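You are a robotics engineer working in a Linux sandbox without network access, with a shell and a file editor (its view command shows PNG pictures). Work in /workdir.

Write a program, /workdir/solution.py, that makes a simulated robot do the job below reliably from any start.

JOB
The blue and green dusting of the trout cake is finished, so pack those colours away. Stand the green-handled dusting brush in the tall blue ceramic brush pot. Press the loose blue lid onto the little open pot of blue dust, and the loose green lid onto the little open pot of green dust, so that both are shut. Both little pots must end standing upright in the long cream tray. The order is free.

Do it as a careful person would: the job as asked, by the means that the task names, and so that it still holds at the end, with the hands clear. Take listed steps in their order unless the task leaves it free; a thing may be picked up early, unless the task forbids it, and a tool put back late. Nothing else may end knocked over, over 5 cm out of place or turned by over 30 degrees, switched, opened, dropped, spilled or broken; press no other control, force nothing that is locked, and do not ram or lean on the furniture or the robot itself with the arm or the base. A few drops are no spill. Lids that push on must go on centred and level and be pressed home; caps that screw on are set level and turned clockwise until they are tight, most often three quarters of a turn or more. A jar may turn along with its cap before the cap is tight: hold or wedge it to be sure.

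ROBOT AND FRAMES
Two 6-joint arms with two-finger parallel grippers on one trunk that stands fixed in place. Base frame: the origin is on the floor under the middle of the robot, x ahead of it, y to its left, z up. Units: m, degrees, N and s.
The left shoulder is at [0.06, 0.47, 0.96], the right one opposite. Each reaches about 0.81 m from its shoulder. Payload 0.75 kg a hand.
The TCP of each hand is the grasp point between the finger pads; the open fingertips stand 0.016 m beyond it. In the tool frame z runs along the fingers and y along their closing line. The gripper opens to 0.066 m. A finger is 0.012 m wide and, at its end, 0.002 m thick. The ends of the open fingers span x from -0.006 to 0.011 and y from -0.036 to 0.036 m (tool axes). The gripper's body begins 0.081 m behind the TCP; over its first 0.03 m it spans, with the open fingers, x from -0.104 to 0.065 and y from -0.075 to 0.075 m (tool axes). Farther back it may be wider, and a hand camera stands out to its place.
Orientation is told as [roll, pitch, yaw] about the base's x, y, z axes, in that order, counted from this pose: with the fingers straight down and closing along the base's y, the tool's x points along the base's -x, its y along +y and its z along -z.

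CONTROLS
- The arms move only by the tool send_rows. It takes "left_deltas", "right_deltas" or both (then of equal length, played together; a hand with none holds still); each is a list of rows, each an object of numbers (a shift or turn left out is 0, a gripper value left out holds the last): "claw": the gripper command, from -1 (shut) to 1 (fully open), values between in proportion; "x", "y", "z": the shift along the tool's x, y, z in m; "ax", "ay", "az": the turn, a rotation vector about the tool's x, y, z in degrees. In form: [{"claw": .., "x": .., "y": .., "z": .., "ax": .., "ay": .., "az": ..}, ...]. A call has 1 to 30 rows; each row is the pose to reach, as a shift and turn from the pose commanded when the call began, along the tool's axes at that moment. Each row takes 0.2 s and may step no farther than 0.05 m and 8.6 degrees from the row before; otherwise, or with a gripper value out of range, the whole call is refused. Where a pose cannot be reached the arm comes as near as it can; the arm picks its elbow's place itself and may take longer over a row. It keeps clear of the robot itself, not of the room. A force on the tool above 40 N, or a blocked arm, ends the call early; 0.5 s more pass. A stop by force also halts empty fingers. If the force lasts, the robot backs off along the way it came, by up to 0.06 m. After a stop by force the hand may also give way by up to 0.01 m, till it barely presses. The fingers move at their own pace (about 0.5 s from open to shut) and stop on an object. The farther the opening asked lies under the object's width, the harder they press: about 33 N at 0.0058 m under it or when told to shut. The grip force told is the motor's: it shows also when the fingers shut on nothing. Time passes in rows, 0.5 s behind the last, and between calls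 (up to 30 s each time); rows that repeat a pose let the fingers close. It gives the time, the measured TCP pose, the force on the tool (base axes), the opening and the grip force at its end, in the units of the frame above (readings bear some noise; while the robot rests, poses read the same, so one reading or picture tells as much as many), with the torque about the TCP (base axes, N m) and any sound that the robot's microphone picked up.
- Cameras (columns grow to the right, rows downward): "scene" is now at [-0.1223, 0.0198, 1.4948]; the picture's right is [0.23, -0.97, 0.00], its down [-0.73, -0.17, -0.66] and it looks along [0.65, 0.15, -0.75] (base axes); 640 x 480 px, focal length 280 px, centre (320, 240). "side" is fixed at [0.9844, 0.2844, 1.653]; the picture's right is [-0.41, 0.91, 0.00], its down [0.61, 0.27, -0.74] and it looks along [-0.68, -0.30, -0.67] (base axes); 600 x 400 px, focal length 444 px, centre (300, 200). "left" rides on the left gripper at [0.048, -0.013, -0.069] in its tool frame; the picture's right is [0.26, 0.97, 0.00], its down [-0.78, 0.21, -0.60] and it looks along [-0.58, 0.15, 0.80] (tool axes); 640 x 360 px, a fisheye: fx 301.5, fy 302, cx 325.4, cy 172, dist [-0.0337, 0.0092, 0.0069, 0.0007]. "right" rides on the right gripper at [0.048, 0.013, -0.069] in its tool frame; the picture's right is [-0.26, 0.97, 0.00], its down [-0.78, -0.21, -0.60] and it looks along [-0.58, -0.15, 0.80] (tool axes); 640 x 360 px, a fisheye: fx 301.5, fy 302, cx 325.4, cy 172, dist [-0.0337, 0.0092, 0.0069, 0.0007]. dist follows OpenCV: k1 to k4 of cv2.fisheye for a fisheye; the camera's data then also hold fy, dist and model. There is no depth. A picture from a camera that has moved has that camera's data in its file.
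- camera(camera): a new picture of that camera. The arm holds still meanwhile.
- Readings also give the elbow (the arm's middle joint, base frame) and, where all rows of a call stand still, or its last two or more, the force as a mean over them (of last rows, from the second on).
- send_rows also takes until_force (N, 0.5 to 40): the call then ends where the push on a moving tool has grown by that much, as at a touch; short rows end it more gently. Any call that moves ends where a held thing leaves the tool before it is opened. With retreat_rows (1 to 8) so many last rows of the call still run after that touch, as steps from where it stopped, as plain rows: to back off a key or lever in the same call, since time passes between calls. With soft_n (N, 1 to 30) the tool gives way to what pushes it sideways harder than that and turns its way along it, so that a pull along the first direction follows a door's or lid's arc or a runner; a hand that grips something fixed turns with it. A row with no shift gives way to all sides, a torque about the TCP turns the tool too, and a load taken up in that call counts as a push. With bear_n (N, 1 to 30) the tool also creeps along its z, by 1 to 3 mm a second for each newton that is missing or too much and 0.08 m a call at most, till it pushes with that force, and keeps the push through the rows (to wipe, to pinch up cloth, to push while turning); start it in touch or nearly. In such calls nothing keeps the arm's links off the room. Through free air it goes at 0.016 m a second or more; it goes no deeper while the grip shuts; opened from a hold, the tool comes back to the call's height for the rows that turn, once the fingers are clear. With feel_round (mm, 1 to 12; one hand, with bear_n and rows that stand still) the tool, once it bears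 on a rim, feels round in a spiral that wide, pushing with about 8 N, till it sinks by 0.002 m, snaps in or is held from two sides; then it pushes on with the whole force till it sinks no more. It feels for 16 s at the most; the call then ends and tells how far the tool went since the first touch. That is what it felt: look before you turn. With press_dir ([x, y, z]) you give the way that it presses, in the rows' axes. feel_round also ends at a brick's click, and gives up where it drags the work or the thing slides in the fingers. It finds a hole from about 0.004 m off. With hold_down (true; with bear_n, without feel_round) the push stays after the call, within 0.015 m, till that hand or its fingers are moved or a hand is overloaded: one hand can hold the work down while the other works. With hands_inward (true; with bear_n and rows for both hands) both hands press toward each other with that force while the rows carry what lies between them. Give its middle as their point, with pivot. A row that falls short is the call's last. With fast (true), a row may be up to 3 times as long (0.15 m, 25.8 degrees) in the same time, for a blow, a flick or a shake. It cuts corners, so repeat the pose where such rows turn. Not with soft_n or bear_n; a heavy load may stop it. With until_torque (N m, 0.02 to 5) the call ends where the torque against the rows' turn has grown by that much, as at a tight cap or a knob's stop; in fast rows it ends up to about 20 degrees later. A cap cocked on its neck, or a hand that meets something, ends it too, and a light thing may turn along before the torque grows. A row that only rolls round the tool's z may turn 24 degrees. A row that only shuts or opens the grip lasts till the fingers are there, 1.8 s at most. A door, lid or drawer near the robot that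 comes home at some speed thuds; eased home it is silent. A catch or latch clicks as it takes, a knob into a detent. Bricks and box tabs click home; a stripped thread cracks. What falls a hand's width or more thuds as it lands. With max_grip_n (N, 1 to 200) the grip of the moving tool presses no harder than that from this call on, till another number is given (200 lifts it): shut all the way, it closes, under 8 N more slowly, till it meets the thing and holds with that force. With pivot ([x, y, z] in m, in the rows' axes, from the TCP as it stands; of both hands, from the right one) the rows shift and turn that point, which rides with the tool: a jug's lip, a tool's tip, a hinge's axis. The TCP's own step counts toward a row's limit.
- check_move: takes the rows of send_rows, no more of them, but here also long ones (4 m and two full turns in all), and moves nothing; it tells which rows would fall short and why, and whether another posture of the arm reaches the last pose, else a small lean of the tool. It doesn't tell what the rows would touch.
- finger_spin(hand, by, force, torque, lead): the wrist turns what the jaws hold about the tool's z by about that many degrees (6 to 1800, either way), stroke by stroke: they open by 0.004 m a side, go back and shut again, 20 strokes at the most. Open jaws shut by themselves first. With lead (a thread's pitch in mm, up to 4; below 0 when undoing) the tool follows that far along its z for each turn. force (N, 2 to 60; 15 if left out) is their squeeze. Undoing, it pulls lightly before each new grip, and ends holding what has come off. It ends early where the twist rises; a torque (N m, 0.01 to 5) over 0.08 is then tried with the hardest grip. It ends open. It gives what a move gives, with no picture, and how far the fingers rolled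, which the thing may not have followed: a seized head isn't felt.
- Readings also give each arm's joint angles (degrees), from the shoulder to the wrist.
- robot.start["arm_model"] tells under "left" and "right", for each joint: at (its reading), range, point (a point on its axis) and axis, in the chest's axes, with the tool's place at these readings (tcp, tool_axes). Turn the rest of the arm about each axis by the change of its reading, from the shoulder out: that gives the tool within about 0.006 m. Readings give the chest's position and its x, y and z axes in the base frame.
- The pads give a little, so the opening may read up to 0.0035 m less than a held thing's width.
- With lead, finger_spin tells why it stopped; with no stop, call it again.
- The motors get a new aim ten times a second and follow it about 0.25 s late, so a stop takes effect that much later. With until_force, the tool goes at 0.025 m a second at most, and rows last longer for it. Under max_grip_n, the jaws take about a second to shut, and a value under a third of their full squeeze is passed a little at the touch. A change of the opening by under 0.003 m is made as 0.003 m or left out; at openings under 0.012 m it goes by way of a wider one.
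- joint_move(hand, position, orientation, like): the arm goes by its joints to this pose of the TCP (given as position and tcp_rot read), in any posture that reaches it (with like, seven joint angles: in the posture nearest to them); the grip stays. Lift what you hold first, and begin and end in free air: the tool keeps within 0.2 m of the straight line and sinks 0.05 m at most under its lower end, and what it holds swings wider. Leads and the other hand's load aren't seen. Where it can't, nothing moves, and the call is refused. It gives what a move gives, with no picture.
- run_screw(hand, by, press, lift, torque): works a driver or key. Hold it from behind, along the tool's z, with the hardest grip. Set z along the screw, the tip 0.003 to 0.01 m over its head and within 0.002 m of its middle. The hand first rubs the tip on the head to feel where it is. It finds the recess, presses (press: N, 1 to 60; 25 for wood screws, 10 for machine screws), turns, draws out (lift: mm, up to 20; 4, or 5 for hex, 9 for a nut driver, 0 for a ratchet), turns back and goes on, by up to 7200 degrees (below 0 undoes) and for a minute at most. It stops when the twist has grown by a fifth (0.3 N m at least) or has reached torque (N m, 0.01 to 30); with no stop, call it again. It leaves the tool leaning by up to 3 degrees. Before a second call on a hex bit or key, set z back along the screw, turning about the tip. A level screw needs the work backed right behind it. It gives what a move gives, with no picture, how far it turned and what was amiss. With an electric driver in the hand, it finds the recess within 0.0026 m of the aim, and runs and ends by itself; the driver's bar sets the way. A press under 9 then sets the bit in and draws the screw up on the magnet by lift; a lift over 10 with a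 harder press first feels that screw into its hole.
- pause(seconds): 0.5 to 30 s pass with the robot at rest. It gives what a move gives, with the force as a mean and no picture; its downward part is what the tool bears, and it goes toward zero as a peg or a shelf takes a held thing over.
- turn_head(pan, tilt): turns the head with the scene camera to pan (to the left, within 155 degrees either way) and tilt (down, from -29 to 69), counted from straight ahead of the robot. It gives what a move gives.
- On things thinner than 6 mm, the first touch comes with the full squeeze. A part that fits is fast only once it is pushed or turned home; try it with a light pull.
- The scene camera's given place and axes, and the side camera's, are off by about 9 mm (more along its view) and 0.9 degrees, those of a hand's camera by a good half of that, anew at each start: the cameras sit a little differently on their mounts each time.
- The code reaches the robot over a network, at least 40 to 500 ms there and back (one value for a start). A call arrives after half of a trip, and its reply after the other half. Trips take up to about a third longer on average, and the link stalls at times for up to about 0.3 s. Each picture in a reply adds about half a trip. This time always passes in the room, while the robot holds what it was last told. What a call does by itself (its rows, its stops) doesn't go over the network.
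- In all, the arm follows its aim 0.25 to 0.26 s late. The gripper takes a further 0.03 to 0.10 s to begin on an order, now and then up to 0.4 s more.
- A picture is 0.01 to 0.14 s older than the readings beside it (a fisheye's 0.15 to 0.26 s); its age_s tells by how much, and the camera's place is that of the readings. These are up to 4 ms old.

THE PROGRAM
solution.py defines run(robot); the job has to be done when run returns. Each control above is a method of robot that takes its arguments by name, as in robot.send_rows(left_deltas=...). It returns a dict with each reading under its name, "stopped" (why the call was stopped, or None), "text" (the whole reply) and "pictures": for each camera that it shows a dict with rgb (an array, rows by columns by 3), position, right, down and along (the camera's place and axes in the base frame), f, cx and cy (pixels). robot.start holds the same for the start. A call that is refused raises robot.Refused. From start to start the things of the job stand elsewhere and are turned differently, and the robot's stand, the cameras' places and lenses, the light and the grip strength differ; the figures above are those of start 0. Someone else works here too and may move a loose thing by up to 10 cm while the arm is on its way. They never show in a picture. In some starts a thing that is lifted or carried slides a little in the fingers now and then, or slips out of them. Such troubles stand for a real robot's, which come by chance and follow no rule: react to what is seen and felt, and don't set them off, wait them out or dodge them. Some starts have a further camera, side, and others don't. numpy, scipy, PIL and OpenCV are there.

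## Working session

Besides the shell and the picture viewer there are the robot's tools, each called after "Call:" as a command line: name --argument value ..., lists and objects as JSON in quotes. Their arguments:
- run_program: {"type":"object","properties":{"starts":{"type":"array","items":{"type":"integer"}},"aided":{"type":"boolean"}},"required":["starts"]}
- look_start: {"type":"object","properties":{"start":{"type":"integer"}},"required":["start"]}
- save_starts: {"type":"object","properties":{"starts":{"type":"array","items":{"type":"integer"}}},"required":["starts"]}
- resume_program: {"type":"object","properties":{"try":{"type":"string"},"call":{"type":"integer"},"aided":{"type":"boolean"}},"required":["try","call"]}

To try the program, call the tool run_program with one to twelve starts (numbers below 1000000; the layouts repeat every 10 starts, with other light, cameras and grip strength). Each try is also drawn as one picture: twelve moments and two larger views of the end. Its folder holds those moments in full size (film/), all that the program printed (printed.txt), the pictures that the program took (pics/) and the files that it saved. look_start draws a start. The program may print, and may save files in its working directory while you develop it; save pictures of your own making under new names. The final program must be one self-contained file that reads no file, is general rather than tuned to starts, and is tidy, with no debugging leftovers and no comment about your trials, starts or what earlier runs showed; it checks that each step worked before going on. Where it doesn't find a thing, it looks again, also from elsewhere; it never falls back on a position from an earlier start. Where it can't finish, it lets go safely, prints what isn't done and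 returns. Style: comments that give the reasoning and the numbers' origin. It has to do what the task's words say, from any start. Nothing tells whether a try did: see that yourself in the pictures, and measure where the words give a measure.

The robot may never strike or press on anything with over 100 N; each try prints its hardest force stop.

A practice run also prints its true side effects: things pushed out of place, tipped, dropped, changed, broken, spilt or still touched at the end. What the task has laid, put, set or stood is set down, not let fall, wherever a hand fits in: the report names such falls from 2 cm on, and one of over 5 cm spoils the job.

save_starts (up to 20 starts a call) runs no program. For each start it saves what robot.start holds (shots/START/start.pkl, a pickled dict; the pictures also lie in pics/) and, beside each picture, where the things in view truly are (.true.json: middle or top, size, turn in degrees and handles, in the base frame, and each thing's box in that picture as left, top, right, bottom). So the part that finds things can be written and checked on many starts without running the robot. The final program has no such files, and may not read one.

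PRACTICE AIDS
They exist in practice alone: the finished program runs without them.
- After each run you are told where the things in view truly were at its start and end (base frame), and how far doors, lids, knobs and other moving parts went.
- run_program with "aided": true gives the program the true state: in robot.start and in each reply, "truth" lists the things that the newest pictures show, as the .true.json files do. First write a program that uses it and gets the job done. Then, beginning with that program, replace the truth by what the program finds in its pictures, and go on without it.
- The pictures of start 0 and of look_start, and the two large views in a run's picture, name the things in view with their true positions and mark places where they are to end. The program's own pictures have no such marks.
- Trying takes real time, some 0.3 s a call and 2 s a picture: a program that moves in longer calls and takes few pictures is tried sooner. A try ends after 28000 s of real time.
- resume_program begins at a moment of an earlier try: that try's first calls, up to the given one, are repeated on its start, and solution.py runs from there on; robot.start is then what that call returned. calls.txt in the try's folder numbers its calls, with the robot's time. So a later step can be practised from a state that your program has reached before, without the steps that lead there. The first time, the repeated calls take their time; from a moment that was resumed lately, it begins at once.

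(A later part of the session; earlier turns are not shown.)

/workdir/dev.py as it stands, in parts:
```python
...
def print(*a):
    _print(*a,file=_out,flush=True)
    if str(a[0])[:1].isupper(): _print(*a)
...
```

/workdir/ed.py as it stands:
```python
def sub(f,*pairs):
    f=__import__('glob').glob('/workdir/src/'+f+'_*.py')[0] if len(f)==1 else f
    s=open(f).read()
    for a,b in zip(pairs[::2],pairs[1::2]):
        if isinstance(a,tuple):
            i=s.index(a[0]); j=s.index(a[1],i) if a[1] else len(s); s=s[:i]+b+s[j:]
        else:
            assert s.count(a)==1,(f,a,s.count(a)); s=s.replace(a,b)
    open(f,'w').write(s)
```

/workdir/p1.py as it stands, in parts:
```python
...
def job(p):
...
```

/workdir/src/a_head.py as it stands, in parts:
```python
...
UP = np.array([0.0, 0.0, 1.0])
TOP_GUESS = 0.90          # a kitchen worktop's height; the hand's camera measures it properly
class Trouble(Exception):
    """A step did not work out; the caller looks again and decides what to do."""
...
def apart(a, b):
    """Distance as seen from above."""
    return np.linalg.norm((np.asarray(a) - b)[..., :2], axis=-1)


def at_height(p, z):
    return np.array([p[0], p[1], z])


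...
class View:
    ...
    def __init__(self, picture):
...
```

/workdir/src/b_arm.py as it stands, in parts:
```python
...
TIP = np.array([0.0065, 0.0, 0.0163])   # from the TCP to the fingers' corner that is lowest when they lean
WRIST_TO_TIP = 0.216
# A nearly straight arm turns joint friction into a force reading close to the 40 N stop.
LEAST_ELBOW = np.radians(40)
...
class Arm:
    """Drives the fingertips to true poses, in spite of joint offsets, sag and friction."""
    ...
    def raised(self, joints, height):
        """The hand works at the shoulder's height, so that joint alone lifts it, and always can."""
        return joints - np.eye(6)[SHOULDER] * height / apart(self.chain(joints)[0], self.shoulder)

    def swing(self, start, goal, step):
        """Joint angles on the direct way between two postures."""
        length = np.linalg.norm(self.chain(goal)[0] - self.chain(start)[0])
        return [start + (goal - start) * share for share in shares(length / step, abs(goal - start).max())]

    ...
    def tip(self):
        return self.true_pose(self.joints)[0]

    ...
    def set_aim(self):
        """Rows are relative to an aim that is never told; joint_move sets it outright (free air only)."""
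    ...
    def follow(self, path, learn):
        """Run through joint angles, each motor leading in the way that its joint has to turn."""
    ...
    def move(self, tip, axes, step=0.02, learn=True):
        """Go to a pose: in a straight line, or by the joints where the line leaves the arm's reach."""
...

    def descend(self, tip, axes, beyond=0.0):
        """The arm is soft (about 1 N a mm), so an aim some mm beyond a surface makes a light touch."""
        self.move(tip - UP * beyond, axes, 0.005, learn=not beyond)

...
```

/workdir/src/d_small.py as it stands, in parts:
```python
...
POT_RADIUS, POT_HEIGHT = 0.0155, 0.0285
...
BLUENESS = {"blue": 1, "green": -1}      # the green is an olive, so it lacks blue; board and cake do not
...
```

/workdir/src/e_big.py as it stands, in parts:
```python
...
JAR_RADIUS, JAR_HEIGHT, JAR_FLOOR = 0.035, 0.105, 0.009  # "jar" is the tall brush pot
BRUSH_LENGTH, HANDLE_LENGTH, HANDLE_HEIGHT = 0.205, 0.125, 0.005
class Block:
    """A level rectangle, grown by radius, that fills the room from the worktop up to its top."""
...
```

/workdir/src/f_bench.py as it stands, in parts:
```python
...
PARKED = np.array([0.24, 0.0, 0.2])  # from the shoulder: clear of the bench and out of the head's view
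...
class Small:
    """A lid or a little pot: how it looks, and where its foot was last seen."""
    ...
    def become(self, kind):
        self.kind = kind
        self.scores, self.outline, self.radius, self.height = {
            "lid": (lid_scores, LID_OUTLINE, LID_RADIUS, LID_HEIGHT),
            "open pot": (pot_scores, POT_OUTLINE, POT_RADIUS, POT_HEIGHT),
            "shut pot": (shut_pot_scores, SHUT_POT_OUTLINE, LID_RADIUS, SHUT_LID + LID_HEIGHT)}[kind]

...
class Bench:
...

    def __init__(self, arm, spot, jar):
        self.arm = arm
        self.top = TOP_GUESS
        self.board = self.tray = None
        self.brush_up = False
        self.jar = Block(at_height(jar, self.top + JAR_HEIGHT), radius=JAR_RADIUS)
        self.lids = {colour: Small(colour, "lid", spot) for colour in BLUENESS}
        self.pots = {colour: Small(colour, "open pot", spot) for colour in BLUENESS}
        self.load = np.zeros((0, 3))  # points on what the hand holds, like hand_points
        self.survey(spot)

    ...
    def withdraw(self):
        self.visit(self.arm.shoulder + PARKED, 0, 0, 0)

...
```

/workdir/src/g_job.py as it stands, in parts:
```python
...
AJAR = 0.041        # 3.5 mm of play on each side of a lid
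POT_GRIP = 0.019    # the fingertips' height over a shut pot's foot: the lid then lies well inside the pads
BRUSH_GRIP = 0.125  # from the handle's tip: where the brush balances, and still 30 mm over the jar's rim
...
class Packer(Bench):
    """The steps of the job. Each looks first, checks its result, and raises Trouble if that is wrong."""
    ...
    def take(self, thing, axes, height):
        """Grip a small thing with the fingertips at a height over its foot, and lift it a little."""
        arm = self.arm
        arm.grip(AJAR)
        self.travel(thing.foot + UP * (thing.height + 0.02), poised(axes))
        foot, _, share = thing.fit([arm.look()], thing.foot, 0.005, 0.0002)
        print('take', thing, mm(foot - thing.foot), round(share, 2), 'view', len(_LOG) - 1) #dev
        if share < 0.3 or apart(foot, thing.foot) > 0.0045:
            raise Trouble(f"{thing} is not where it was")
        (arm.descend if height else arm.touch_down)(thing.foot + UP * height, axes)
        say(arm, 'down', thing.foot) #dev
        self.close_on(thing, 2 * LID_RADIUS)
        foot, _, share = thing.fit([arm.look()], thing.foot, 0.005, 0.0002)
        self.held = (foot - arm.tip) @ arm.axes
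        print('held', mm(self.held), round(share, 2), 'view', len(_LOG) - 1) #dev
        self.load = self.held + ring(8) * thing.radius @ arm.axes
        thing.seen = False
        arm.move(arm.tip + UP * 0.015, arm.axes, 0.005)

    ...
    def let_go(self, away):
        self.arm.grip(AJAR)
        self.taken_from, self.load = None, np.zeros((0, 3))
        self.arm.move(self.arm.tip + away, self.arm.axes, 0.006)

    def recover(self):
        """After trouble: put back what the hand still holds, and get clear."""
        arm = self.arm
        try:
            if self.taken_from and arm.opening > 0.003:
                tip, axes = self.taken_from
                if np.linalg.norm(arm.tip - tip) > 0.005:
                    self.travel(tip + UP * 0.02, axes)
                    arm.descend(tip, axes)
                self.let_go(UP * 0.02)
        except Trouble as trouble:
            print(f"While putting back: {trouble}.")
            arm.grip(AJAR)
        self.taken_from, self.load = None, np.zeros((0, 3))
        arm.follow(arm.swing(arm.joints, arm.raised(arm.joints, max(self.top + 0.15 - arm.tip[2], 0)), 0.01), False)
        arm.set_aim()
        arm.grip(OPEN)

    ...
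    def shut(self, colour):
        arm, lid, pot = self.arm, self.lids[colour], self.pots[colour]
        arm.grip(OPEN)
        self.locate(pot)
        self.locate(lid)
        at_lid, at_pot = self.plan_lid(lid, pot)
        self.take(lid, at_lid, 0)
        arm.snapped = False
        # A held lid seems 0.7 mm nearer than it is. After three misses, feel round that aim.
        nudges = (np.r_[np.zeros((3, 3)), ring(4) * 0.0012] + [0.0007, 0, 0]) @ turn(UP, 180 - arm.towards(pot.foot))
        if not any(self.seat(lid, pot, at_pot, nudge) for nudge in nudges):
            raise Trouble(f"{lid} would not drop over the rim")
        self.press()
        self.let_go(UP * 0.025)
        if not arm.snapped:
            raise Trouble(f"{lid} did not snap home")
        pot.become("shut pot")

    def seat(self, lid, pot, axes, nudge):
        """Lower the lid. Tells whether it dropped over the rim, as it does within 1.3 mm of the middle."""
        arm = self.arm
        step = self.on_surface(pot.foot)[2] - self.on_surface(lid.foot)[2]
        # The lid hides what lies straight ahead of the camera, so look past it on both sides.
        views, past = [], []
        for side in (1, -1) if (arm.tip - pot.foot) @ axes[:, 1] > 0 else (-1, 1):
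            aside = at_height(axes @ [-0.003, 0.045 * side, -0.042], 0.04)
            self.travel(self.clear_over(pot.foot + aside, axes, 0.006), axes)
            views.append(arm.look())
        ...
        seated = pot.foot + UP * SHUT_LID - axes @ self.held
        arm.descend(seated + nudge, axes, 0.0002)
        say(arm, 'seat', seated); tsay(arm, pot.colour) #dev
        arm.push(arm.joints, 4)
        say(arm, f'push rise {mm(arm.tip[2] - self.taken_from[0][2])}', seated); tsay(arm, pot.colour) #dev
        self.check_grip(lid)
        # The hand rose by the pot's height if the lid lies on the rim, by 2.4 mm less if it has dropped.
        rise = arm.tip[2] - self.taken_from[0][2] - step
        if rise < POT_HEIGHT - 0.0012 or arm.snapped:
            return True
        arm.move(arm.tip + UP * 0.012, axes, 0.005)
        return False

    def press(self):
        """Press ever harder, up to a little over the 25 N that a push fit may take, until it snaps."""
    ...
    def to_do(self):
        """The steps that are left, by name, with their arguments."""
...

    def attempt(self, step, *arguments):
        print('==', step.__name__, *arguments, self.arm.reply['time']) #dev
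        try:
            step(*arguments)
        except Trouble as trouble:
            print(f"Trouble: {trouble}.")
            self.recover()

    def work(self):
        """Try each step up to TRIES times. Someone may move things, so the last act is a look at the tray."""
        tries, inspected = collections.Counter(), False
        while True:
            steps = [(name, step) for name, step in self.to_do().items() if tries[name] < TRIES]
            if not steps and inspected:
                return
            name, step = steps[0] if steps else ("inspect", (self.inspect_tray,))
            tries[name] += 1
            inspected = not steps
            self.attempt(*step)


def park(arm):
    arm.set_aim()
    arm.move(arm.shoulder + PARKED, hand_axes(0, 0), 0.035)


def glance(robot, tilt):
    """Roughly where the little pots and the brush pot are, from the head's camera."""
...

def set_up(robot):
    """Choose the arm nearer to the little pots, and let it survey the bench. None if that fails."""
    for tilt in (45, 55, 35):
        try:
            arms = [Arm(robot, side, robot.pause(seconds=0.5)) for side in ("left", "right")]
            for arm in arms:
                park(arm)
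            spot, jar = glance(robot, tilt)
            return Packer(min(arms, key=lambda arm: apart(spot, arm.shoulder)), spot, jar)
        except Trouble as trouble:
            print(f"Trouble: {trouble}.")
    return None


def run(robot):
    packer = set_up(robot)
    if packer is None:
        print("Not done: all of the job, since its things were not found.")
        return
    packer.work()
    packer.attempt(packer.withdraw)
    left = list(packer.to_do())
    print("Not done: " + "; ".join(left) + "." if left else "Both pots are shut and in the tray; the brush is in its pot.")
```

```bash
cd /workdir && cat > e4.py <<'E'
from ed import sub
sub('f',('    def __init__(self, arm, spot','        self.load = '),'''    def __init__(self, arm, spot, jar, earlier):
        """spot and jar are rough places of the little pots and the jar; earlier is the last Bench, if any."""
        self.arm = arm
        self.top = TOP_GUESS
        self.board = self.tray = None
        self.brush_up = bool(earlier) and earlier.brush_up
        self.jar = Block(at_height(jar, self.top + JAR_HEIGHT), radius=JAR_RADIUS)
        self.pots = {colour: Small(colour, earlier.pots[colour].kind if earlier else "open pot", spot)
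                     for colour in BLUENESS}
        self.lids = {colour: Small(colour, "lid", spot) for colour, pot in self.pots.items() if pot.kind == "open pot"}
''')
sub('g',
'POT_GRIP = 0.019    # the fingertips\' height over a shut pot\'s foot: the lid then lies well inside the pads',
'POT_GRIP = 0.0215   # the fingertips\' height over a shut pot\'s foot: 3 mm under its lid',
'''            raise Trouble(f"{lid} would not drop over the rim")
        self.press()
        self.let_go(UP * 0.025)
        if not arm.snapped:
            raise Trouble(f"{lid} did not snap home")
        pot.become("shut pot")
''','''            raise Trouble(f"{lid} would not go on")
        pot.become("shut pot")
        self.taken_from = arm.tip, arm.axes
        self.let_go(UP * 0.025)
''',
'''"""Lower the lid. Tells whether it dropped over the rim, as it does within 1.3 mm of the middle."""''',
'''"""Lower the lid; within 1.3 mm of the middle it drops over the rim. Tells whether it then snapped home."""''',
'''        if rise < POT_HEIGHT - 0.0012 or arm.snapped:
            return True
        arm.move(arm.tip + UP * 0.012, axes, 0.005)
        return False
''','''        if rise < POT_HEIGHT - 0.0012:
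            self.press()
        if not arm.snapped:
            arm.move(arm.tip + UP * 0.014, axes, 0.005)
        return arm.snapped
''',
'''        try:
            step(*arguments)
        except Trouble as trouble:
            print(f"Trouble: {trouble}.")
            self.recover()
''','''        try:
            step(*arguments)
        except Trouble as trouble:
            print(f"Trouble: {trouble}.")
            self.recover()
            return not isinstance(trouble, OutOfReach)
        return True
''','''    def attempt(self, step, *arguments):
''','''    def attempt(self, step, *arguments):
        """Do a step, or get clear if it fails. Tells whether it was within this arm's reach."""
''',
'''            tries[name] += 1
            inspected = not steps
            self.attempt(*step)
''','''            tries[name] += 1 if self.attempt(*step) else 2
            inspected = not steps
''',
('def set_up',None),'''def run(robot):
    """The nearer arm does the job. What is left goes to the other one, or to the same one calibrated anew."""
    packer = None
    for tilt in (45, 55, 35):
        try:
            readings = robot.pause(seconds=0.5)
            arms = [Arm(robot, side, readings) for side in ("left", "right")]
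            for arm in arms:
                park(arm)
            if packer is None:
                spot, jar = glance(robot, tilt)
            arm, other = sorted(arms, key=lambda arm: apart(spot, arm.shoulder))
            if packer and packer.arm.side == arm.side and apart(spot, other.shoulder) < REACH:
                arm = other
            packer = Packer(arm, spot, jar, packer)
            packer.work()
            packer.withdraw()
        except (Trouble, robot.Refused) as trouble:
            print(f"Trouble: {trouble}.")
        if packer and not packer.to_do():
            print("Both pots are shut and stand in the tray; the brush stands in its pot.")
            return
    print("Not done: " + "; ".join(packer.to_do() if packer else ["the whole job, since its things were not found"]) + ".")
''',
'''    arm.set_aim()
    arm.move(arm.shoulder + PARKED''','''    """Draw the hand back to its shoulder; first up, over anything that stands on the worktop."""
    arm.set_aim()
    arm.rise_to(TOP_GUESS + BRUSH_LENGTH + 0.04)
    arm.move(arm.shoulder + PARKED''',
'''        arm.follow(arm.swing(arm.joints, arm.raised(arm.joints, max(self.top + 0.15 - arm.tip[2], 0)), 0.01), False)
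''','''        arm.rise_to(self.top + 0.15)
''')
sub('b','''    def descend(self''','''    def rise_to(self, z):
        if self.tip[2] < z:
            self.follow(self.swing(self.joints, self.raised(self.joints, z - self.tip[2]), 0.01), False)

    def descend(self''','''WRIST_TO_TIP = 0.216
''','''WRIST_TO_TIP, REACH = 0.216, 0.81
''')
E
python3 e4.py && ./mk && python3 p1.py | cut -c1-150 && grep -h "rise" runs/021*/dev.txt | awk '{printf "%s ", $3}'; grep -h "snap" runs/021*/dev.txt | awk '{printf "%s ", $2}'
```

```text
1592 solution.py
0 ('L', 10, 0, 9.8) ('S', 10, 24.3, 577, 28) ('L', 30, -35, 3.6) ('S', 30, 17.6, 535, 21) (1, 30) 4
1 ('L', 10, 0, 9.8) ('S', 30, 11.0, 651, 14) ('L', 30, -39, 5.2) ('S', 42, 10.1, 696, 11) (1, 30) 5
2 ('L', 10, 0, 9.8) ('S', 10, 13.1, 521, 28) ('L', 10, -42, 5.2) ('S', 10, 16.6, 567, 19) (1, 30) 4
3 ('L', 18, 0, 9.7) ('S', 30, 10.5, 633, 10) ('L', 42, -37, 5.6) ('S', 38, 9.6, 682, 11) (1, 30) 5
4 ('L', 10, 0, 9.8) ('S', 10, 24.3, 524, 34) ('L', 14, -45, 4.6) ('S', 10, 11.5, 570, 18) (1, 30) 7
5 ('L', 10, 0, 9.8) ('S', 18, 11.3, 605, 13) ('L', 18, -46, 4.8) ('S', 30, 16.8, 653, 36) (1, 30) 9
15 ('L', 10, 0, 9.8) ('S', 38, 10.9, 681, 21) ('L', 22, -35, 3.5) ('S', 58, 8.6, 741, 11) (1, 30) 9
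6 ('L', 18, 0, 9.7) ('S', 18, 18.2, 580, 14) ('L', 46, -40, 5.7) ('S', 30, 10.1, 630, 13) (1, 30) 7
7 ('L', 22, 0, 9.6) ('S', 30, 9.8, 633, 6) ('L', 42, -37, 6.1) ('S', 34, -1.3, 667, 12) (1, 30) 5
8 ('L', 30, 0, 9.5) ('S', 30, 12.6, 641, 18) ('L', 34, 15, 9.1) ('S', 22, 12.4, 583, 14) (-1, 30) 5
48 ('L', 10, 0, 9.8) ('S', 46, -2.2, 713, 26) ('L', 38, -34, 3.7) ('S', 34, -1.1, 673, 13) (1, 30) 6
9 ('L', 10, 0, 9.8) ('S', 22, 11.6, 616, 26) ('L', 26, -38, 4.5) ('S', 22, 10.5, 614, 11) (1, 30) 7
38 ('L', 54, 0, 9.2) ('S', 46, 10.1, 691, 21) ('L', 54, 41, 6.0) ('S', 38, 14.9, 638, 14) (-1, 10) 3
37 ('L', 22, 0, 9.6) ('S', 30, 9.8, 633, 6) ('L', 42, -37, 6.1) ('S', 42, -0.9, 673, 13) (1, 30) 5
25.5 25.7 26.2 25.9 26.3 25.9 26.3 26.0 27.7 25.9 26.6 26.0 25.9 25.9 28.4 26.7 26.4 26.2 26.0 29.3 27.3 29.1 27.2 20 20 25 20 25 14 20 20 20 20 25 14 20 14 20 20 20 14 
```

```bash
cd /workdir && python3 - <<'E'
from ed import sub
sub('g','''np.array([plan[0] for plan in plans]) + (rooms - 0.01).clip(None, 0) + 0.02 * rooms''','''np.minimum([plan[0] for plan in plans], rooms - 0.005) + 0.03 * rooms''',
'''np.minimum(merits[:, None], their_merits) + (gaps - 0.016).clip(None, 0) / 2 - 0.1 * (gaps < 0.004)''','''np.minimum(np.minimum(merits[:, None], their_merits), gaps - 0.007) - 0.1 * (gaps < 0.004)''')
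sub('f','0.1, 0.0075)','0.1, 0.006)')
E
./mk && python3 p1.py | cut -c1-150
```

```text
1592 solution.py
0 ('L', 10, 0, 9.8) ('S', 10, 24.3, 574, 24) ('L', 30, -35, 3.6) ('S', 30, 15.5, 538, 19) (1, 30) 7
1 ('L', 10, 0, 9.8) ('S', 34, 13.3, 665, 12) ('L', 30, -39, 5.2) ('S', 38, 12.0, 676, 12) (1, 30) 9
2 ('L', 10, 0, 9.8) ('S', 10, 14.5, 518, 24) ('L', 10, -42, 5.2) ('S', 10, 17.0, 568, 18) (1, 30) 6
3 ('L', 18, 0, 9.7) ('S', 34, 12.8, 667, 12) ('L', 42, -37, 5.6) ('S', 34, 9.2, 627, 10) (1, 30) 8
4 ('L', 10, 0, 9.8) ('S', 10, 24.3, 526, 35) ('L', 14, -45, 4.6) ('S', 10, 13.9, 571, 18) (1, 30) 9
5 ('L', 10, 0, 9.8) ('S', 30, 24.0, 650, 36) ('L', 18, -46, 4.8) ('S', 18, 10.0, 600, 18) (1, 30) 12
15 ('L', 10, 0, 9.8) ('S', 34, 10.6, 672, 18) ('L', 22, -35, 3.5) ('S', 54, 11.3, 738, 14) (1, 30) 13
6 ('L', 18, 0, 9.7) ('S', 18, 14.0, 572, 18) ('L', 46, -40, 5.7) ('S', 30, 11.7, 622, 18) (1, 30) 9
7 ('L', 22, 0, 9.6) ('S', 38, 10.1, 627, 8) ('L', 42, -37, 6.1) ('S', 38, 2.5, 675, 6) (1, 30) 7
8 ('L', 30, 0, 9.5) ('S', 30, 10.1, 642, 18) ('L', 34, 15, 9.1) ('S', 22, 13.9, 591, 18) (-1, 30) 6
48 ('L', 10, 0, 9.8) ('S', 38, 2.5, 687, 6) ('L', 38, -34, 3.7) ('S', 46, -0.4, 717, 30) (1, 30) 9
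9 ('L', 10, 0, 9.8) ('S', 22, 13.0, 620, 24) ('L', 26, -38, 4.5) ('S', 22, 10.5, 616, 14) (1, 30) 9
38 ('L', 54, 0, 9.2) ('S', 46, 15.7, 692, 20) ('L', 54, 41, 6.0) ('S', 38, 12.7, 643, 18) (-1, 10) 3
37 ('L', 22, 0, 9.6) ('S', 38, 10.1, 627, 8) ('L', 42, -37, 6.1) ('S', 38, 1.9, 671, 6) (1, 30) 6
```

Call:
run_program --starts '[31,32,33,37,38,48,55,40]' --aided true

```text
start 31: the program ran to its end; ended at 439 s after 227 calls; force stops 0; side effects: none; picture: runs/026_start31/film.png
truly, at the start (base frame, m): dusting brush middle [0.365, 0.174, 0.905], turned 9.0 degrees; brush pot middle [0.45, 0.065, 0.951], turned -174.0 degrees; blue dust pot middle [0.602, 0.23, 0.961], turned 63.0 degrees; pot tray top [0.616, 0.185, 0.902], turned 111.0 degrees; green dust pot middle [0.556, 0.311, 0.961], turned 37.0 degrees; green pot lid middle [0.502, 0.338, 0.949], turned 96.0 degrees; pink dust pot middle [0.436, -0.232, 0.913], turned 116.0 degrees; blue pot lid middle [0.618, 0.28, 0.949], turned 96.0 degrees; work sheet middle [0.513, -0.199, 0.899], its own corners [[0.691, -0.37, 0.899], [0.621, 0.023, 0.899], [0.336, -0.027, 0.899], [0.405, -0.421, 0.899]], 100% lying open; trout cake middle [0.574, 0.463, 0.986], turned 121.0 degrees
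truly, at the end (base frame, m): dusting brush middle [0.47, 0.058, 0.996], turned -73.0 degrees; brush pot middle [0.45, 0.065, 0.951], turned -174.0 degrees; blue dust pot middle [0.659, 0.147, 0.917], turned 38.0 degrees; pot tray top [0.616, 0.185, 0.902], turned 111.0 degrees; green dust pot middle [0.621, 0.109, 0.917], turned 22.0 degrees; trout cake middle [0.574, 0.463, 0.986], turned 121.0 degrees; wooden turntable middle [0.537, 0.482, 0.926], turned to -0.5 degrees (shut 0.0, open 360.0); cake board middle [0.586, 0.466, 0.941], turned 121.0 degrees; pink dust pot middle [0.436, -0.232, 0.913], turned 116.0 degrees; work sheet middle [0.513, -0.199, 0.899], its own corners [[0.691, -0.37, 0.899], [0.621, 0.023, 0.899], [0.336, -0.027, 0.899], [0.405, -0.421, 0.899]], 100% lying open
truly, parts that move: wooden turntable turns from 0 (shut) to 360 (open) degrees: -0 at the start, -0.8 to 0.4 on the way, -0.5 at the end
Both pots are shut and stand in the tray; the brush stands in its pot.

start 32: the program ran to its end; ended at 420 s after 234 calls; force stops 0; side effects: none; picture: runs/026_start32/film.png
truly, at the start (base frame, m): dusting brush middle [0.323, -0.557, 0.913], turned -2.0 degrees; brush pot middle [0.316, -0.694, 0.959], turned 85.0 degrees; blue dust pot middle [0.566, -0.547, 0.968], turned 52.0 degrees; pot tray top [0.549, -0.624, 0.909], turned 110.0 degrees; green dust pot middle [0.536, -0.458, 0.968], turned 26.0 degrees; teal pot lid middle [0.392, 0.378, 0.934], turned 85.0 degrees; teal dust pot middle [0.392, 0.378, 0.92], turned 85.0 degrees; white pot lid middle [0.386, 0.299, 0.934], turned 85.0 degrees; green pot lid middle [0.488, -0.422, 0.957], turned 85.0 degrees; white dust pot middle [0.386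, 0.299, 0.92], turned 85.0 degrees; trout cake middle [0.582, -0.312, 0.994], turned 110.0 degrees; yellow pot lid middle [0.379, 0.219, 0.934], turned 85.0 degrees; wooden turntable middle [0.549, -0.286, 0.933], turned to -0.0 degrees (shut 0.0, open 360.0); yellow dust pot middle [0.379, 0.219, 0.92], turned 85.0 degrees; ramekin middle [0.578, 0.444, 0.929], turned 85.0 degrees; cake board middle [0.594, -0.311, 0.948], turned 110.0 degrees
truly, at the end (base frame, m): dusting brush middle [0.323, -0.675, 1.004], turned -12.0 degrees; brush pot middle [0.316, -0.694, 0.959], turned 85.0 degrees; blue dust pot middle [0.591, -0.68, 0.924], turned 40.0 degrees; pot tray top [0.549, -0.624, 0.909], turned 110.0 degrees; green dust pot middle [0.547, -0.651, 0.924], turned 5.0 degrees; teal pot lid middle [0.392, 0.378, 0.934], turned 85.0 degrees; teal dust pot middle [0.392, 0.378, 0.92], turned 85.0 degrees; white pot lid middle [0.386, 0.299, 0.934], turned 85.0 degrees; white dust pot middle [0.386, 0.299, 0.92], turned 85.0 degrees; yellow pot lid middle [0.379, 0.219, 0.934], turned 85.0 degrees; yellow dust pot middle [0.379, 0.219, 0.92], turned 85.0 degrees; trout cake middle [0.583, -0.312, 0.994], turned 111.0 degrees; ramekin middle [0.578, 0.444, 0.929], turned 85.0 degrees; green pot lid middle [0.547, -0.651, 0.938], turned 45.0 degrees; wooden turntable middle [0.549, -0.286, 0.933], turned to 0.5 degrees (shut 0.0, open 360.0); pot tray middle [0.549, -0.624, 0.913], turned 110.0 degrees
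truly, parts that move: wooden turntable turns from 0 (shut) to 360 (open) degrees: -0 at the start, -0 to 0.9 on the way, 0.5 at the end
Trouble: the brush is not in its pot.
Both pots are shut and stand in the tray; the brush stands in its pot.

start 33: the program ran to its end; ended at 572 s after 254 calls; force stops 0; side effects: none; picture: runs/026_start33/film.png
truly, at the start (base frame, m): dusting brush middle [0.391, 0.134, 0.91], turned 2.0 degrees; brush pot middle [0.392, -0.004, 0.956], turned 89.0 degrees; blue dust pot middle [0.633, 0.158, 0.966], turned 56.0 degrees; pot tray top [0.563, 0.104, 0.906], turned -74.0 degrees; green dust pot middle [0.597, 0.245, 0.966], turned 30.0 degrees; pink dust pot middle [0.41, -0.279, 0.918], turned 109.0 degrees; green pot lid middle [0.547, 0.278, 0.954], turned 89.0 degrees; work sheet middle [0.49, -0.256, 0.904], its own corners [[0.644, -0.449, 0.904], [0.625, -0.049, 0.904], [0.336, -0.063, 0.904], [0.355, -0.462, 0.904]], 100% lying open; pot tray middle [0.563, 0.104, 0.91], turned -74.0 degrees; mixing dish middle [0.545, -0.242, 0.911], turned 89.0 degrees; pink pot lid middle [0.457, -0.155, 0.906], turned 89.0 degrees; blue pot lid middle [0.655, 0.206, 0.954], turned 89.0 degrees; trout cake middle [0.635, 0.393, 0.991], turned 114.0 degrees
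truly, at the end (base frame, m): dusting brush middle [0.412, -0.008, 1.001], turned -112.0 degrees; brush pot middle [0.392, -0.004, 0.956], turned 89.0 degrees; blue dust pot middle [0.571, 0.043, 0.922], turned 47.0 degrees; pot tray top [0.563, 0.104, 0.906], turned -74.0 degrees; green dust pot middle [0.546, 0.103, 0.922], turned 18.0 degrees; pink dust pot middle [0.41, -0.279, 0.918], turned 109.0 degrees; trout cake middle [0.636, 0.395, 0.991], turned 116.0 degrees; wooden turntable middle [0.6, 0.417, 0.93], turned to 2.6 degrees (shut 0.0, open 360.0); work sheet middle [0.49, -0.256, 0.904], its own corners [[0.644, -0.449, 0.904], [0.625, -0.049, 0.904], [0.336, -0.063, 0.904], [0.355, -0.462, 0.904]], 100% lying open; cake board middle [0.648, 0.397, 0.945], turned 116.0 degrees; mixing dish middle [0.545, -0.242, 0.911], turned 89.0 degrees; pink pot lid middle [0.457, -0.155, 0.906], turned 89.0 degrees
truly, parts that move: wooden turntable turns from 0 (shut) to 360 (open) degrees: -0 at the start, -0 to 2.8 on the way, 2.6 at the end
Trouble: [0.61  0.301 1.039] is out of the left arm's reach.
Both pots are shut and stand in the tray; the brush stands in its pot.

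start 37: the program ran to its end; ended at 840 s after 449 calls; force stops 0; side effects: none; picture: runs/026_start37/film.png
truly, at the start (base frame, m): dusting brush middle [0.42, 0.216, 0.916], turned 0.0 degrees; brush pot middle [0.418, 0.079, 0.962], turned 87.0 degrees; blue dust pot middle [0.662, 0.235, 0.972], turned 54.0 degrees; pot tray top [0.663, 0.177, 0.912], turned 12.0 degrees; green dust pot middle [0.629, 0.323, 0.972], turned 28.0 degrees; green pot lid middle [0.579, 0.357, 0.96], turned 87.0 degrees; pink dust pot middle [0.43, -0.197, 0.924], turned 107.0 degrees; trout cake middle [0.67, 0.47, 0.997], turned 112.0 degrees; work sheet middle [0.511, -0.175, 0.91], its own corners [[0.661, -0.372, 0.91], [0.651, 0.028, 0.91], [0.361, 0.021, 0.909], [0.371, -0.379, 0.91]], 100% lying open; blue pot lid middle [0.686, 0.282, 0.96], turned 87.0 degrees
truly, at the end (base frame, m): dusting brush middle [0.438, 0.074, 1.007], turned -119.0 degrees; brush pot middle [0.418, 0.079, 0.962], turned 87.0 degrees; blue dust pot middle [0.643, 0.142, 0.928], turned 27.0 degrees; pot tray top [0.663, 0.177, 0.912], turned 12.0 degrees; green dust pot middle [0.594, 0.137, 0.928], turned 22.0 degrees; trout cake middle [0.67, 0.471, 0.997], turned 113.0 degrees; pink dust pot middle [0.43, -0.197, 0.924], turned 107.0 degrees; wooden turntable middle [0.636, 0.495, 0.936], turned to 0.1 degrees (shut 0.0, open 360.0); cake board middle [0.682, 0.472, 0.951], turned 113.0 degrees; work sheet middle [0.511, -0.175, 0.91], its own corners [[0.661, -0.372, 0.91], [0.651, 0.028, 0.91], [0.361, 0.021, 0.909], [0.371, -0.379, 0.91]], 100% lying open
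truly, parts that move: wooden turntable turns from 0 (shut) to 360 (open) degrees: -0 at the start, -0 to 1.3 on the way, 0.1 at the end
Trouble: the green shut pot was not found.
Trouble: the green shut pot was not found.
Trouble: the blue shut pot was not found.
Trouble: the blue shut pot was not found.
Both pots are shut and stand in the tray; the brush stands in its pot.

start 38: the program ran to its end; ended at 726 s after 358 calls; force stops 0; side effects: none; picture: runs/026_start38/film.png
truly, at the start (base frame, m): dusting brush middle [0.334, -0.058, 0.897], turned -3.0 degrees; brush pot middle [0.401, -0.177, 0.943], turned -115.0 degrees; blue dust pot middle [0.577, -0.051, 0.952], turned 51.0 degrees; pot tray top [0.592, -0.107, 0.893], turned 157.0 degrees; green dust pot middle [0.548, 0.038, 0.952], turned 25.0 degrees; black pot lid middle [0.394, 0.628, 0.918], turned 84.0 degrees; black dust pot middle [0.394, 0.628, 0.904], turned 84.0 degrees; flat brush middle [0.398, -0.302, 0.894], turned -90.0 degrees; pink pot lid middle [0.378, -0.35, 0.893], turned 84.0 degrees; yellow dust pot middle [0.403, 0.718, 0.904], turned 84.0 degrees; green pot lid middle [0.5, 0.075, 0.941], turned 84.0 degrees; pink dust pot middle [0.321, -0.47, 0.905], turned 104.0 degrees; pot tray middle [0.592, -0.107, 0.897], turned 157.0 degrees; trout cake middle [0.597, 0.183, 0.978], turned 109.0 degrees; work sheet middle [0.403, -0.453, 0.89], its own corners [[0.542, -0.657, 0.891], [0.554, -0.257, 0.891], [0.264, -0.249, 0.89], [0.252, -0.649, 0.89]], 100% lying open; blue pot lid middle [0.603, -0.005, 0.941], turned 84.0 degrees
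truly, at the end (base frame, m): dusting brush middle [0.411, -0.159, 0.988], turned -16.0 degrees; brush pot middle [0.401, -0.177, 0.943], turned -115.0 degrees; blue dust pot middle [0.611, -0.131, 0.908], turned 44.0 degrees; green dust pot middle [0.661, -0.122, 0.908], turned 9.0 degrees; pink dust pot middle [0.321, -0.47, 0.905], turned 104.0 degrees; work sheet middle [0.403, -0.453, 0.89], its own corners [[0.542, -0.657, 0.891], [0.554, -0.257, 0.891], [0.264, -0.249, 0.89], [0.252, -0.649, 0.89]], 100% lying open; black pot lid middle [0.394, 0.628, 0.918], turned 84.0 degrees; pink pot lid middle [0.378, -0.35, 0.893], turned 84.0 degrees; mixing dish middle [0.459, -0.443, 0.898], turned 84.0 degrees; black dust pot middle [0.394, 0.628, 0.904], turned 84.0 degrees; flat brush middle [0.398, -0.302, 0.894], turned -90.0 degrees; yellow dust pot middle [0.403, 0.718, 0.904], turned 84.0 degrees; trout cake middle [0.597, 0.183, 0.978], turned 109.0 degrees; white pot lid middle [0.411, 0.797, 0.918], turned 84.0 degrees; water glass middle [0.58, 0.68, 0.928], turned 84.0 degrees; white dust pot middle [0.411, 0.797, 0.904], turned 84.0 degrees
truly, parts that move: wooden turntable turns from 0 (shut) to 360 (open) degrees: -0 at the start, -0.7 to -0 on the way, -0.1 at the end
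Trouble: the blue lid would not go on.
Trouble: the brush or its pot is not where it was.
Both pots are shut and stand in the tray; the brush stands in its pot.

start 48: the program ran to its end; ended at 892 s after 448 calls; force stops 0; side effects: none; picture: runs/026_start48/film.png
truly, at the start (base frame, m): dusting brush middle [0.353, 0.141, 0.898], turned -3.0 degrees; brush pot middle [0.421, 0.022, 0.944], turned -115.0 degrees; blue dust pot middle [0.596, 0.148, 0.953], turned 51.0 degrees; pot tray top [0.612, 0.092, 0.894], turned 157.0 degrees; green dust pot middle [0.568, 0.237, 0.953], turned 25.0 degrees; green pot lid middle [0.52, 0.274, 0.942], turned 84.0 degrees; pink dust pot middle [0.341, -0.271, 0.906], turned 104.0 degrees; work sheet middle [0.423, -0.254, 0.891], its own corners [[0.562, -0.458, 0.892], [0.573, -0.058, 0.892], [0.284, -0.05, 0.891], [0.272, -0.45, 0.891]], 100% lying open; trout cake middle [0.617, 0.382, 0.979], turned 109.0 degrees; mixing dish middle [0.479, -0.244, 0.899], turned 84.0 degrees; wooden turntable middle [0.584, 0.409, 0.918], turned to -0.0 degrees (shut 0.0, open 360.0); blue pot lid middle [0.623, 0.194, 0.942], turned 84.0 degrees; cake board middle [0.629, 0.383, 0.933], turned 109.0 degrees; pink pot lid middle [0.398, -0.151, 0.894], turned 84.0 degrees
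truly, at the end (base frame, m): dusting brush middle [0.441, 0.018, 0.989], turned -115.0 degrees; brush pot middle [0.421, 0.022, 0.944], turned -115.0 degrees; blue dust pot middle [0.603, 0.064, 0.909], turned 26.0 degrees; pot tray top [0.612, 0.092, 0.894], turned 157.0 degrees; green dust pot middle [0.646, 0.068, 0.909], turned 7.0 degrees; pink dust pot middle [0.341, -0.271, 0.906], turned 104.0 degrees; trout cake middle [0.617, 0.383, 0.979], turned 110.0 degrees; work sheet middle [0.423, -0.254, 0.891], its own corners [[0.562, -0.458, 0.892], [0.573, -0.058, 0.892], [0.284, -0.05, 0.891], [0.272, -0.45, 0.891]], 100% lying open; wooden turntable middle [0.584, 0.409, 0.918], turned to 0.7 degrees (shut 0.0, open 360.0); mixing dish middle [0.479, -0.244, 0.899], turned 84.0 degrees; cake board middle [0.629, 0.384, 0.933], turned 110.0 degrees; pink pot lid middle [0.398, -0.151, 0.894], turned 84.0 degrees
truly, parts that move: wooden turntable turns from 0 (shut) to 360 (open) degrees: -0 at the start, -0 to 0.9 on the way, 0.7 at the end
Trouble: the hand came down on something that was not there before.
Trouble: the blue shut pot was not found.
Trouble: the blue shut pot was not found.
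Trouble: the blue shut pot was not found.
Both pots are shut and stand in the tray; the brush stands in its pot.

start 55: the program ran to its end; ended at 430 s after 234 calls; force stops 0; side effects: none; picture: runs/026_start55/film.png
truly, at the start (base frame, m): dusting brush middle [0.34, 0.115, 0.901], turned 10.0 degrees; brush pot middle [0.36, -0.021, 0.947], turned 97.0 degrees; blue dust pot middle [0.576, 0.172, 0.957], turned 64.0 degrees; pot tray top [0.62, 0.108, 0.898], turned -34.0 degrees; green dust pot middle [0.529, 0.253, 0.957], turned 38.0 degrees; green pot lid middle [0.474, 0.279, 0.945], turned 97.0 degrees; pink dust pot middle [0.416, -0.291, 0.909], turned 117.0 degrees; trout cake middle [0.546, 0.406, 0.983], turned 122.0 degrees; wooden turntable middle [0.508, 0.424, 0.922], turned to -0.0 degrees (shut 0.0, open 360.0); cake board middle [0.557, 0.409, 0.937], turned 122.0 degrees; work sheet middle [0.492, -0.257, 0.895], its own corners [[0.672, -0.427, 0.896], [0.597, -0.034, 0.895], [0.312, -0.088, 0.895], [0.387, -0.481, 0.895]], 100% lying open; blue pot lid middle [0.592, 0.223, 0.945], turned 97.0 degrees; mixing dish middle [0.545, -0.236, 0.902], turned 97.0 degrees; pink pot lid middle [0.446, -0.162, 0.898], turned 97.0 degrees
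truly, at the end (base frame, m): dusting brush middle [0.381, -0.023, 0.992], turned -106.0 degrees; brush pot middle [0.36, -0.021, 0.947], turned 97.0 degrees; blue dust pot middle [0.612, 0.088, 0.913], turned 39.0 degrees; pot tray top [0.62, 0.108, 0.898], turned -34.0 degrees; green dust pot middle [0.66, 0.097, 0.913], turned 31.0 degrees; trout cake middle [0.546, 0.406, 0.983], turned 123.0 degrees; wooden turntable middle [0.508, 0.424, 0.922], turned to 1.0 degrees (shut 0.0, open 360.0); pink dust pot middle [0.416, -0.291, 0.909], turned 117.0 degrees; cake board middle [0.557, 0.41, 0.937], turned 123.0 degrees; work sheet middle [0.492, -0.257, 0.895], its own corners [[0.672, -0.427, 0.896], [0.597, -0.034, 0.895], [0.312, -0.088, 0.895], [0.387, -0.481, 0.895]], 100% lying open; black dust pot middle [0.252, 0.797, 0.909], turned 97.0 degrees; mixing dish middle [0.545, -0.236, 0.902], turned 97.0 degrees; pink pot lid middle [0.446, -0.162, 0.898], turned 97.0 degrees
truly, parts that move: wooden turntable turns from 0 (shut) to 360 (open) degrees: -0 at the start, -0 to 1.2 on the way, 1 at the end
Both pots are shut and stand in the tray; the brush stands in its pot.

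start 40: the program ran to its end; ended at 397 s after 225 calls; force stops 0; side effects: none; picture: runs/026_start40/film.png
truly, at the start (base frame, m): dusting brush middle [0.377, 0.164, 0.905], turned 2.0 degrees; brush pot middle [0.38, 0.027, 0.95], turned 89.0 degrees; blue dust pot middle [0.619, 0.192, 0.96], turned 56.0 degrees; pot tray top [0.512, 0.162, 0.901], turned -84.0 degrees; green dust pot middle [0.582, 0.278, 0.96], turned 30.0 degrees; green pot lid middle [0.531, 0.311, 0.949], turned 89.0 degrees; pink dust pot middle [0.401, -0.248, 0.913], turned 109.0 degrees; pot tray middle [0.512, 0.162, 0.905], turned -84.0 degrees; trout cake middle [0.618, 0.427, 0.986], turned 114.0 degrees; work sheet middle [0.481, -0.224, 0.898], its own corners [[0.638, -0.415, 0.899], [0.614, -0.015, 0.899], [0.324, -0.033, 0.898], [0.348, -0.432, 0.898]], 100% lying open; wooden turntable middle [0.583, 0.45, 0.925], turned to -0.0 degrees (shut 0.0, open 360.0); blue pot lid middle [0.641, 0.24, 0.949], turned 89.0 degrees; mixing dish middle [0.536, -0.209, 0.905], turned 89.0 degrees; cake board middle [0.63, 0.429, 0.94], turned 114.0 degrees
truly, at the end (base frame, m): dusting brush middle [0.398, 0.019, 0.996], turned -124.0 degrees; brush pot middle [0.38, 0.027, 0.95], turned 89.0 degrees; blue dust pot middle [0.501, 0.147, 0.916], turned 47.0 degrees; pot tray top [0.512, 0.162, 0.901], turned -84.0 degrees; green dust pot middle [0.519, 0.102, 0.916], turned 13.0 degrees; trout cake middle [0.619, 0.428, 0.986], turned 116.0 degrees; pink dust pot middle [0.401, -0.248, 0.913], turned 109.0 degrees; wooden turntable middle [0.583, 0.45, 0.925], turned to 1.2 degrees (shut 0.0, open 360.0); cake board middle [0.63, 0.43, 0.94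], turned 116.0 degrees; work sheet middle [0.481, -0.224, 0.898], its own corners [[0.638, -0.415, 0.899], [0.614, -0.015, 0.899], [0.324, -0.033, 0.898], [0.348, -0.432, 0.898]], 100% lying open; mixing dish middle [0.536, -0.209, 0.905], turned 89.0 degrees
truly, parts that move: wooden turntable turns from 0 (shut) to 360 (open) degrees: -0 at the start, -0 to 1.3 on the way, 1.2 at the end
Both pots are shut and stand in the tray; the brush stands in its pot.
```

```bash
cd /workdir; echo '## 32'; grep -E '^(in jar|jar|Trouble)' runs/026_start32/dev.txt | cut -c1-110; echo '## 33'; grep -B8 -m1 '^Trouble' runs/026_start33/dev.txt | cut -c1-150; echo '## 37'; grep -B16 -m1 '^Trouble' runs/026_start37/dev.txt | cut -c1-150; grep -B9 -m1 '^Trouble: the blue' runs/026_start37/dev.txt | cut -c1-150; echo '## 48'; grep -B10 -m2 '^Trouble' runs/026_start48/dev.txt | cut -c1-150
```

```text
## 32
jar [316.0, -692.0, 906.2] 0.92 view 6
jar [316.4, -691.1, 906.2] 0.74 view 65
in jar [np.int64(0), np.int64(0), np.int64(0)] view 65
jar [302.1, -678.2, 906.2] 0.53 view 68
jar [295.4, -667.5, 906.2] 0.45 view 72
jar [302.0, -678.3, 906.2] 0.55 view 74
jar [315.6, -692.9, 906.2] 0.56 view 76
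in jar [np.int64(146), np.int64(0), np.int64(0)] view 76
Trouble: the brush is not in its pot.
jar [316.3, -690.3, 906.2] 0.67 view 79
in jar [np.int64(76), np.int64(45), np.int64(0)] view 79
## 33
  fit the green open pot [603.3, 255.0, 954.3] 0.97 view 21
  spot the green lid 0.03 [553.0, 287.0, 952.2] 0.97
  fit the green lid [552.5, 287.6, 953.2] 0.89 view 24
take the green lid [0.3, 0.3, -0.0] 0.6 view 27
   touch [2.7, -1.5, 0.5] 3.0
down t 139.6 [3.3, -0.7, 0.7] D [0.0, -0.2, -0.2, -0.1, -0.0, 0.2] F [-6.0, 2.0, 4.0] w 0.0406 0.0
grip t 141.3 [0.0, 0.0, 0.0] D [0.0, -0.2, -0.2, 0.0, -0.0, 0.1] F [-2.0, 1.0, 4.0] w 0.0323 33.1
held [-0.8, -0.1, 1.2] 0.73 view 28
Trouble: [0.61  0.301 1.039] is out of the left arm's reach.
## 37
  spot the blue shut pot 0.008 [660.2, 150.4, 913.7] 0.45
  spot the green shut pot 0.008 [611.1, 140.9, 910.7] 0.25
  spot the green shut pot 0.03 [607.1, 144.9, 910.7] 0.47
  fit the green shut pot [605.5, 146.9, 914.9] 0.84 view 82
== stow green 413.5
board [688.1, 483.1, 958.7] 113.5 0.23
tray [692.6, 243.3, 924.7] 104.5 0.29 view 85
  known [692.6, 243.3, 924.7] 104.5 0.29
  spot the green shut pot 0.03 [607.5, 144.9, 910.7] 0.27
  fit the green shut pot [607.1, 144.6, 912.0] 0.82 view 88
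  spot the green shut pot 0.15 [605.5, 142.9, 910.7] 0.42
  spot the green shut pot 0.03 [607.5, 142.9, 910.7] 0.29
  fit the green shut pot [607.2, 144.0, 911.6] 0.88 view 94
  spot the green shut pot 0.3 [607.5, 144.9, 910.7] 0.41
  spot the green shut pot 0.03 [607.5, 142.9, 910.7] 0.28
  fit the green shut pot [607.2, 144.3, 911.7] 0.85 view 100
Trouble: the green shut pot was not found.
  known [696.5, 245.5, 924.7] 102.5 0.29
  spot the blue shut pot 0.03 [664.2, 150.4, 913.7] 0.3
  fit the blue shut pot [656.1, 150.5, 913.5] 0.56 view 124
  spot the blue shut pot 0.15 [658.2, 152.4, 913.7] 0.59
  spot the blue shut pot 0.03 [662.2, 150.4, 913.7] 0.29
  fit the blue shut pot [654.3, 152.4, 915.5] 0.52 view 130
  spot the blue shut pot 0.3 [658.2, 152.4, 913.7] 0.61
  spot the blue shut pot 0.03 [664.2, 146.4, 913.7] 0.31
  fit the blue shut pot [655.6, 151.3, 914.3] 0.56 view 136
Trouble: the blue shut pot was not found.
## 48
tray [609.1, 101.4, 906.8] 158.5 0.41 view 32
  known [624.1, 95.4, 906.8] 158.0 0.41
  spot the green shut pot 0.03 [578.7, 240.6, 940.8] 0.64
  fit the green shut pot [579.5, 241.5, 941.7] 0.79 view 35
plan [612.8, 67.6, 895.8] [-1.4, 6.5] [42]
take the green shut pot [1.3, 0.1, 0.0] 0.71 view 38
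down t 175.3 [-0.6, -0.5, 21.3] D [-0.2, -0.3, -0.2, 0.3, 0.0, -0.2] F [1.0, -1.0, 6.0] w 0.0409 0.1
grip t 176.8 [0.0, 0.0, 0.0] D [-0.2, -0.3, -0.2, 0.0, 0.1, -0.1] F [3.0, -3.0, 6.0] w 0.0322 32.8
held [13.5, -0.1, 16.5] 0.74 view 39
   touch [1.5, -2.9, 18.9] 3.0
Trouble: the hand came down on something that was not there before.
--
  known [625.2, 95.3, 906.8] 158.0 0.25
  spot the blue shut pot 0.008 [613.4, 65.7, 895.8] 0.33
  spot the blue shut pot 0.03 [615.4, 63.7, 895.8] 0.31
  fit the blue shut pot [615.1, 64.9, 896.2] 0.55 view 102
  spot the blue shut pot 0.15 [613.4, 65.7, 895.8] 0.52
  spot the blue shut pot 0.03 [617.4, 61.7, 895.8] 0.29
  fit the blue shut pot [620.3, 60.1, 894.8] 0.57 view 108
  spot the blue shut pot 0.3 [613.4, 65.7, 895.8] 0.48
  spot the blue shut pot 0.03 [615.4, 65.7, 895.8] 0.28
  fit the blue shut pot [614.5, 65.6, 896.7] 0.63 view 114
Trouble: the blue shut pot was not found.
```

```bash
cd /workdir && echo '## 38'; grep -A1 -E '^(push rise)' runs/026_start38/dev.txt | grep -v '^--' | paste - - | sed -E 's/D \[[^]]*\]//; s/ +/ /g' | cut -c1-170; grep -E '^(top|held|handle|jar|Trouble|plan brush)' runs/026_start38/dev.txt | cut -c1-100
```

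```text
## 38
push rise 25.5 t 170.3 [-0.8, -0.0, 0.7] F [-5.0, -5.0, 6.0] w 0.0324 32.8	 TRUE lid-pot [0.0, 0.0, 15.0] 0 pot [0.548, 0.038, 0.952] 0 -0.2
push rise 28.8 t 305.9 [-0.4, -0.2, 4.0] F [3.0, 3.0, 9.0] w 0.0323 33.3	 TRUE lid-pot [2.2, -0.5, 17.0] 0 pot [0.574, -0.051, 0.952] 0 -0.5
push rise 29.7 t 322.6 [0.0, 0.2, 4.8] F [0.0, -0.0, 8.0] w 0.0322 33.4	 TRUE lid-pot [6.5, -1.5, 17.0] 2 pot [0.574, -0.051, 0.952] 0 -0.6
push rise 30.1 t 339.4 [0.7, -0.3, 5.2] F [-0.0, -1.0, 8.0] w 0.0322 32.8	 TRUE lid-pot [5.8, -0.9, 17.0] 2 pot [0.575, -0.051, 0.952] 0 -0.4
push rise 28.6 t 356.0 [-0.8, -0.2, 3.9] F [-3.0, -4.0, 7.0] w 0.0321 33.1	 TRUE lid-pot [1.5, -1.3, 15.0] 6 pot [0.575, -0.05, 0.953] 5 -0.6
push rise 28.7 t 372.8 [0.1, -1.9, 4.1] F [-5.0, -3.0, 6.0] w 0.032 32.7	 TRUE lid-pot [6.1, -3.7, 16.0] 8 pot [0.576, -0.05, 0.952] 0 -0.6
push rise 28.5 t 389.6 [2.1, -0.7, 3.8] F [1.0, 1.0, 9.0] w 0.032 33.3	 TRUE lid-pot [3.7, -1.8, 16.0] 8 pot [0.577, -0.049, 0.952] 0 -0.5
push rise 29.7 t 406.5 [-0.2, 0.8, 4.9] F [-7.0, -4.0, 6.0] w 0.032 33.4	 TRUE lid-pot [1.4, 0.1, 17.0] 14 pot [0.576, -0.049, 0.952] 1 -0.6
push rise 28.2 t 479.2 [-0.8, -0.3, 3.3] F [1.0, 0.0, 8.0] w 0.0321 32.8	 TRUE lid-pot [5.1, -1.6, 17.0] 4 pot [0.578, -0.049, 0.952] 0 -0.2
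push rise 27.3 t 494.8 [-0.6, 0.1, 2.5] F [-6.0, -4.0, 5.0] w 0.0321 32.8	 TRUE lid-pot [0.0, 0.0, 16.0] 7 pot [0.58, -0.048, 0.952] 1 -0.2
top 0.8899414463270815 right [ 0.   0.1  0.1  1.9 -2.3  0.3 -0.  -0.2] [-2.1 -0.9  0.7 -0.  -0.5  0.
jar [407.1, -171.6, 889.9] 0.98 view 6
held [2.3, -0.1, -0.1] 0.63 view 34
held [2.2, -0.1, -0.0] [-0.009  0.011  1.   ] 0.55 view 35
held [18.9, 0.2, 14.3] 0.49 view 45
held [0.7, 0.6, 0.9] 0.22 view 56
held [2.7, 0.4, -1.8] [-0.022 -0.007  1.   ] 0.69 view 57
held [4.2, 0.9, -3.9] [-0.028 -0.008  1.   ] 0.55 view 60
held [4.4, 0.6, -4.1] [-0.007 -0.016  1.   ] 0.55 view 63
held [2.9, 0.2, -2.2] [ 0.005 -0.003  1.   ] 0.52 view 66
held [3.1, 0.8, -2.7] [0.02  0.011 1.   ] 0.47 view 69
held [1.4, -0.6, -0.3] [0.032 0.019 0.999] 0.5 view 72
held [0.4, -0.2, 1.3] [0.014 0.014 1.   ] 0.42 view 75
Trouble: the blue lid would not go on.
held [5.5, 3.6, -5.7] 0.22 view 85
held [2.6, 0.5, -1.5] [-0.007  0.011  1.   ] 0.57 view 86
held [1.4, -0.3, 0.1] [0.023 0.039 0.999] 0.56 view 89
held [12.9, 0.2, 13.6] 0.63 view 99
jar [409.3, -171.0, 889.9] 0.8 view 103
jar [395.1, -188.3, 889.9] 0.81 view 106
plan brush (np.float64(0.02862532952190444), (-1, 0))
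jar [354.0, -176.3, 889.9] 0.26 view 110
Trouble: the brush or its pot is not where it was.
jar [409.0, -170.3, 889.9] 0.82 view 111
jar [395.2, -188.3, 889.9] 0.82 view 114
plan brush (np.float64(0.02862772642511574), (-1, 0))
jar [351.8, -175.0, 889.9] 0.24 view 118
handle [1 1 1 1 1 1 1 1 1 1 1 1 0 0 0 0 0 0 0 0 0]
plan brush (np.float64(0.02862772642511574), (-1, 0))
jar [394.9, -188.1, 889.9] 0.81 view 120
jar [408.2, -171.6, 889.9] 0.7 view 122
```

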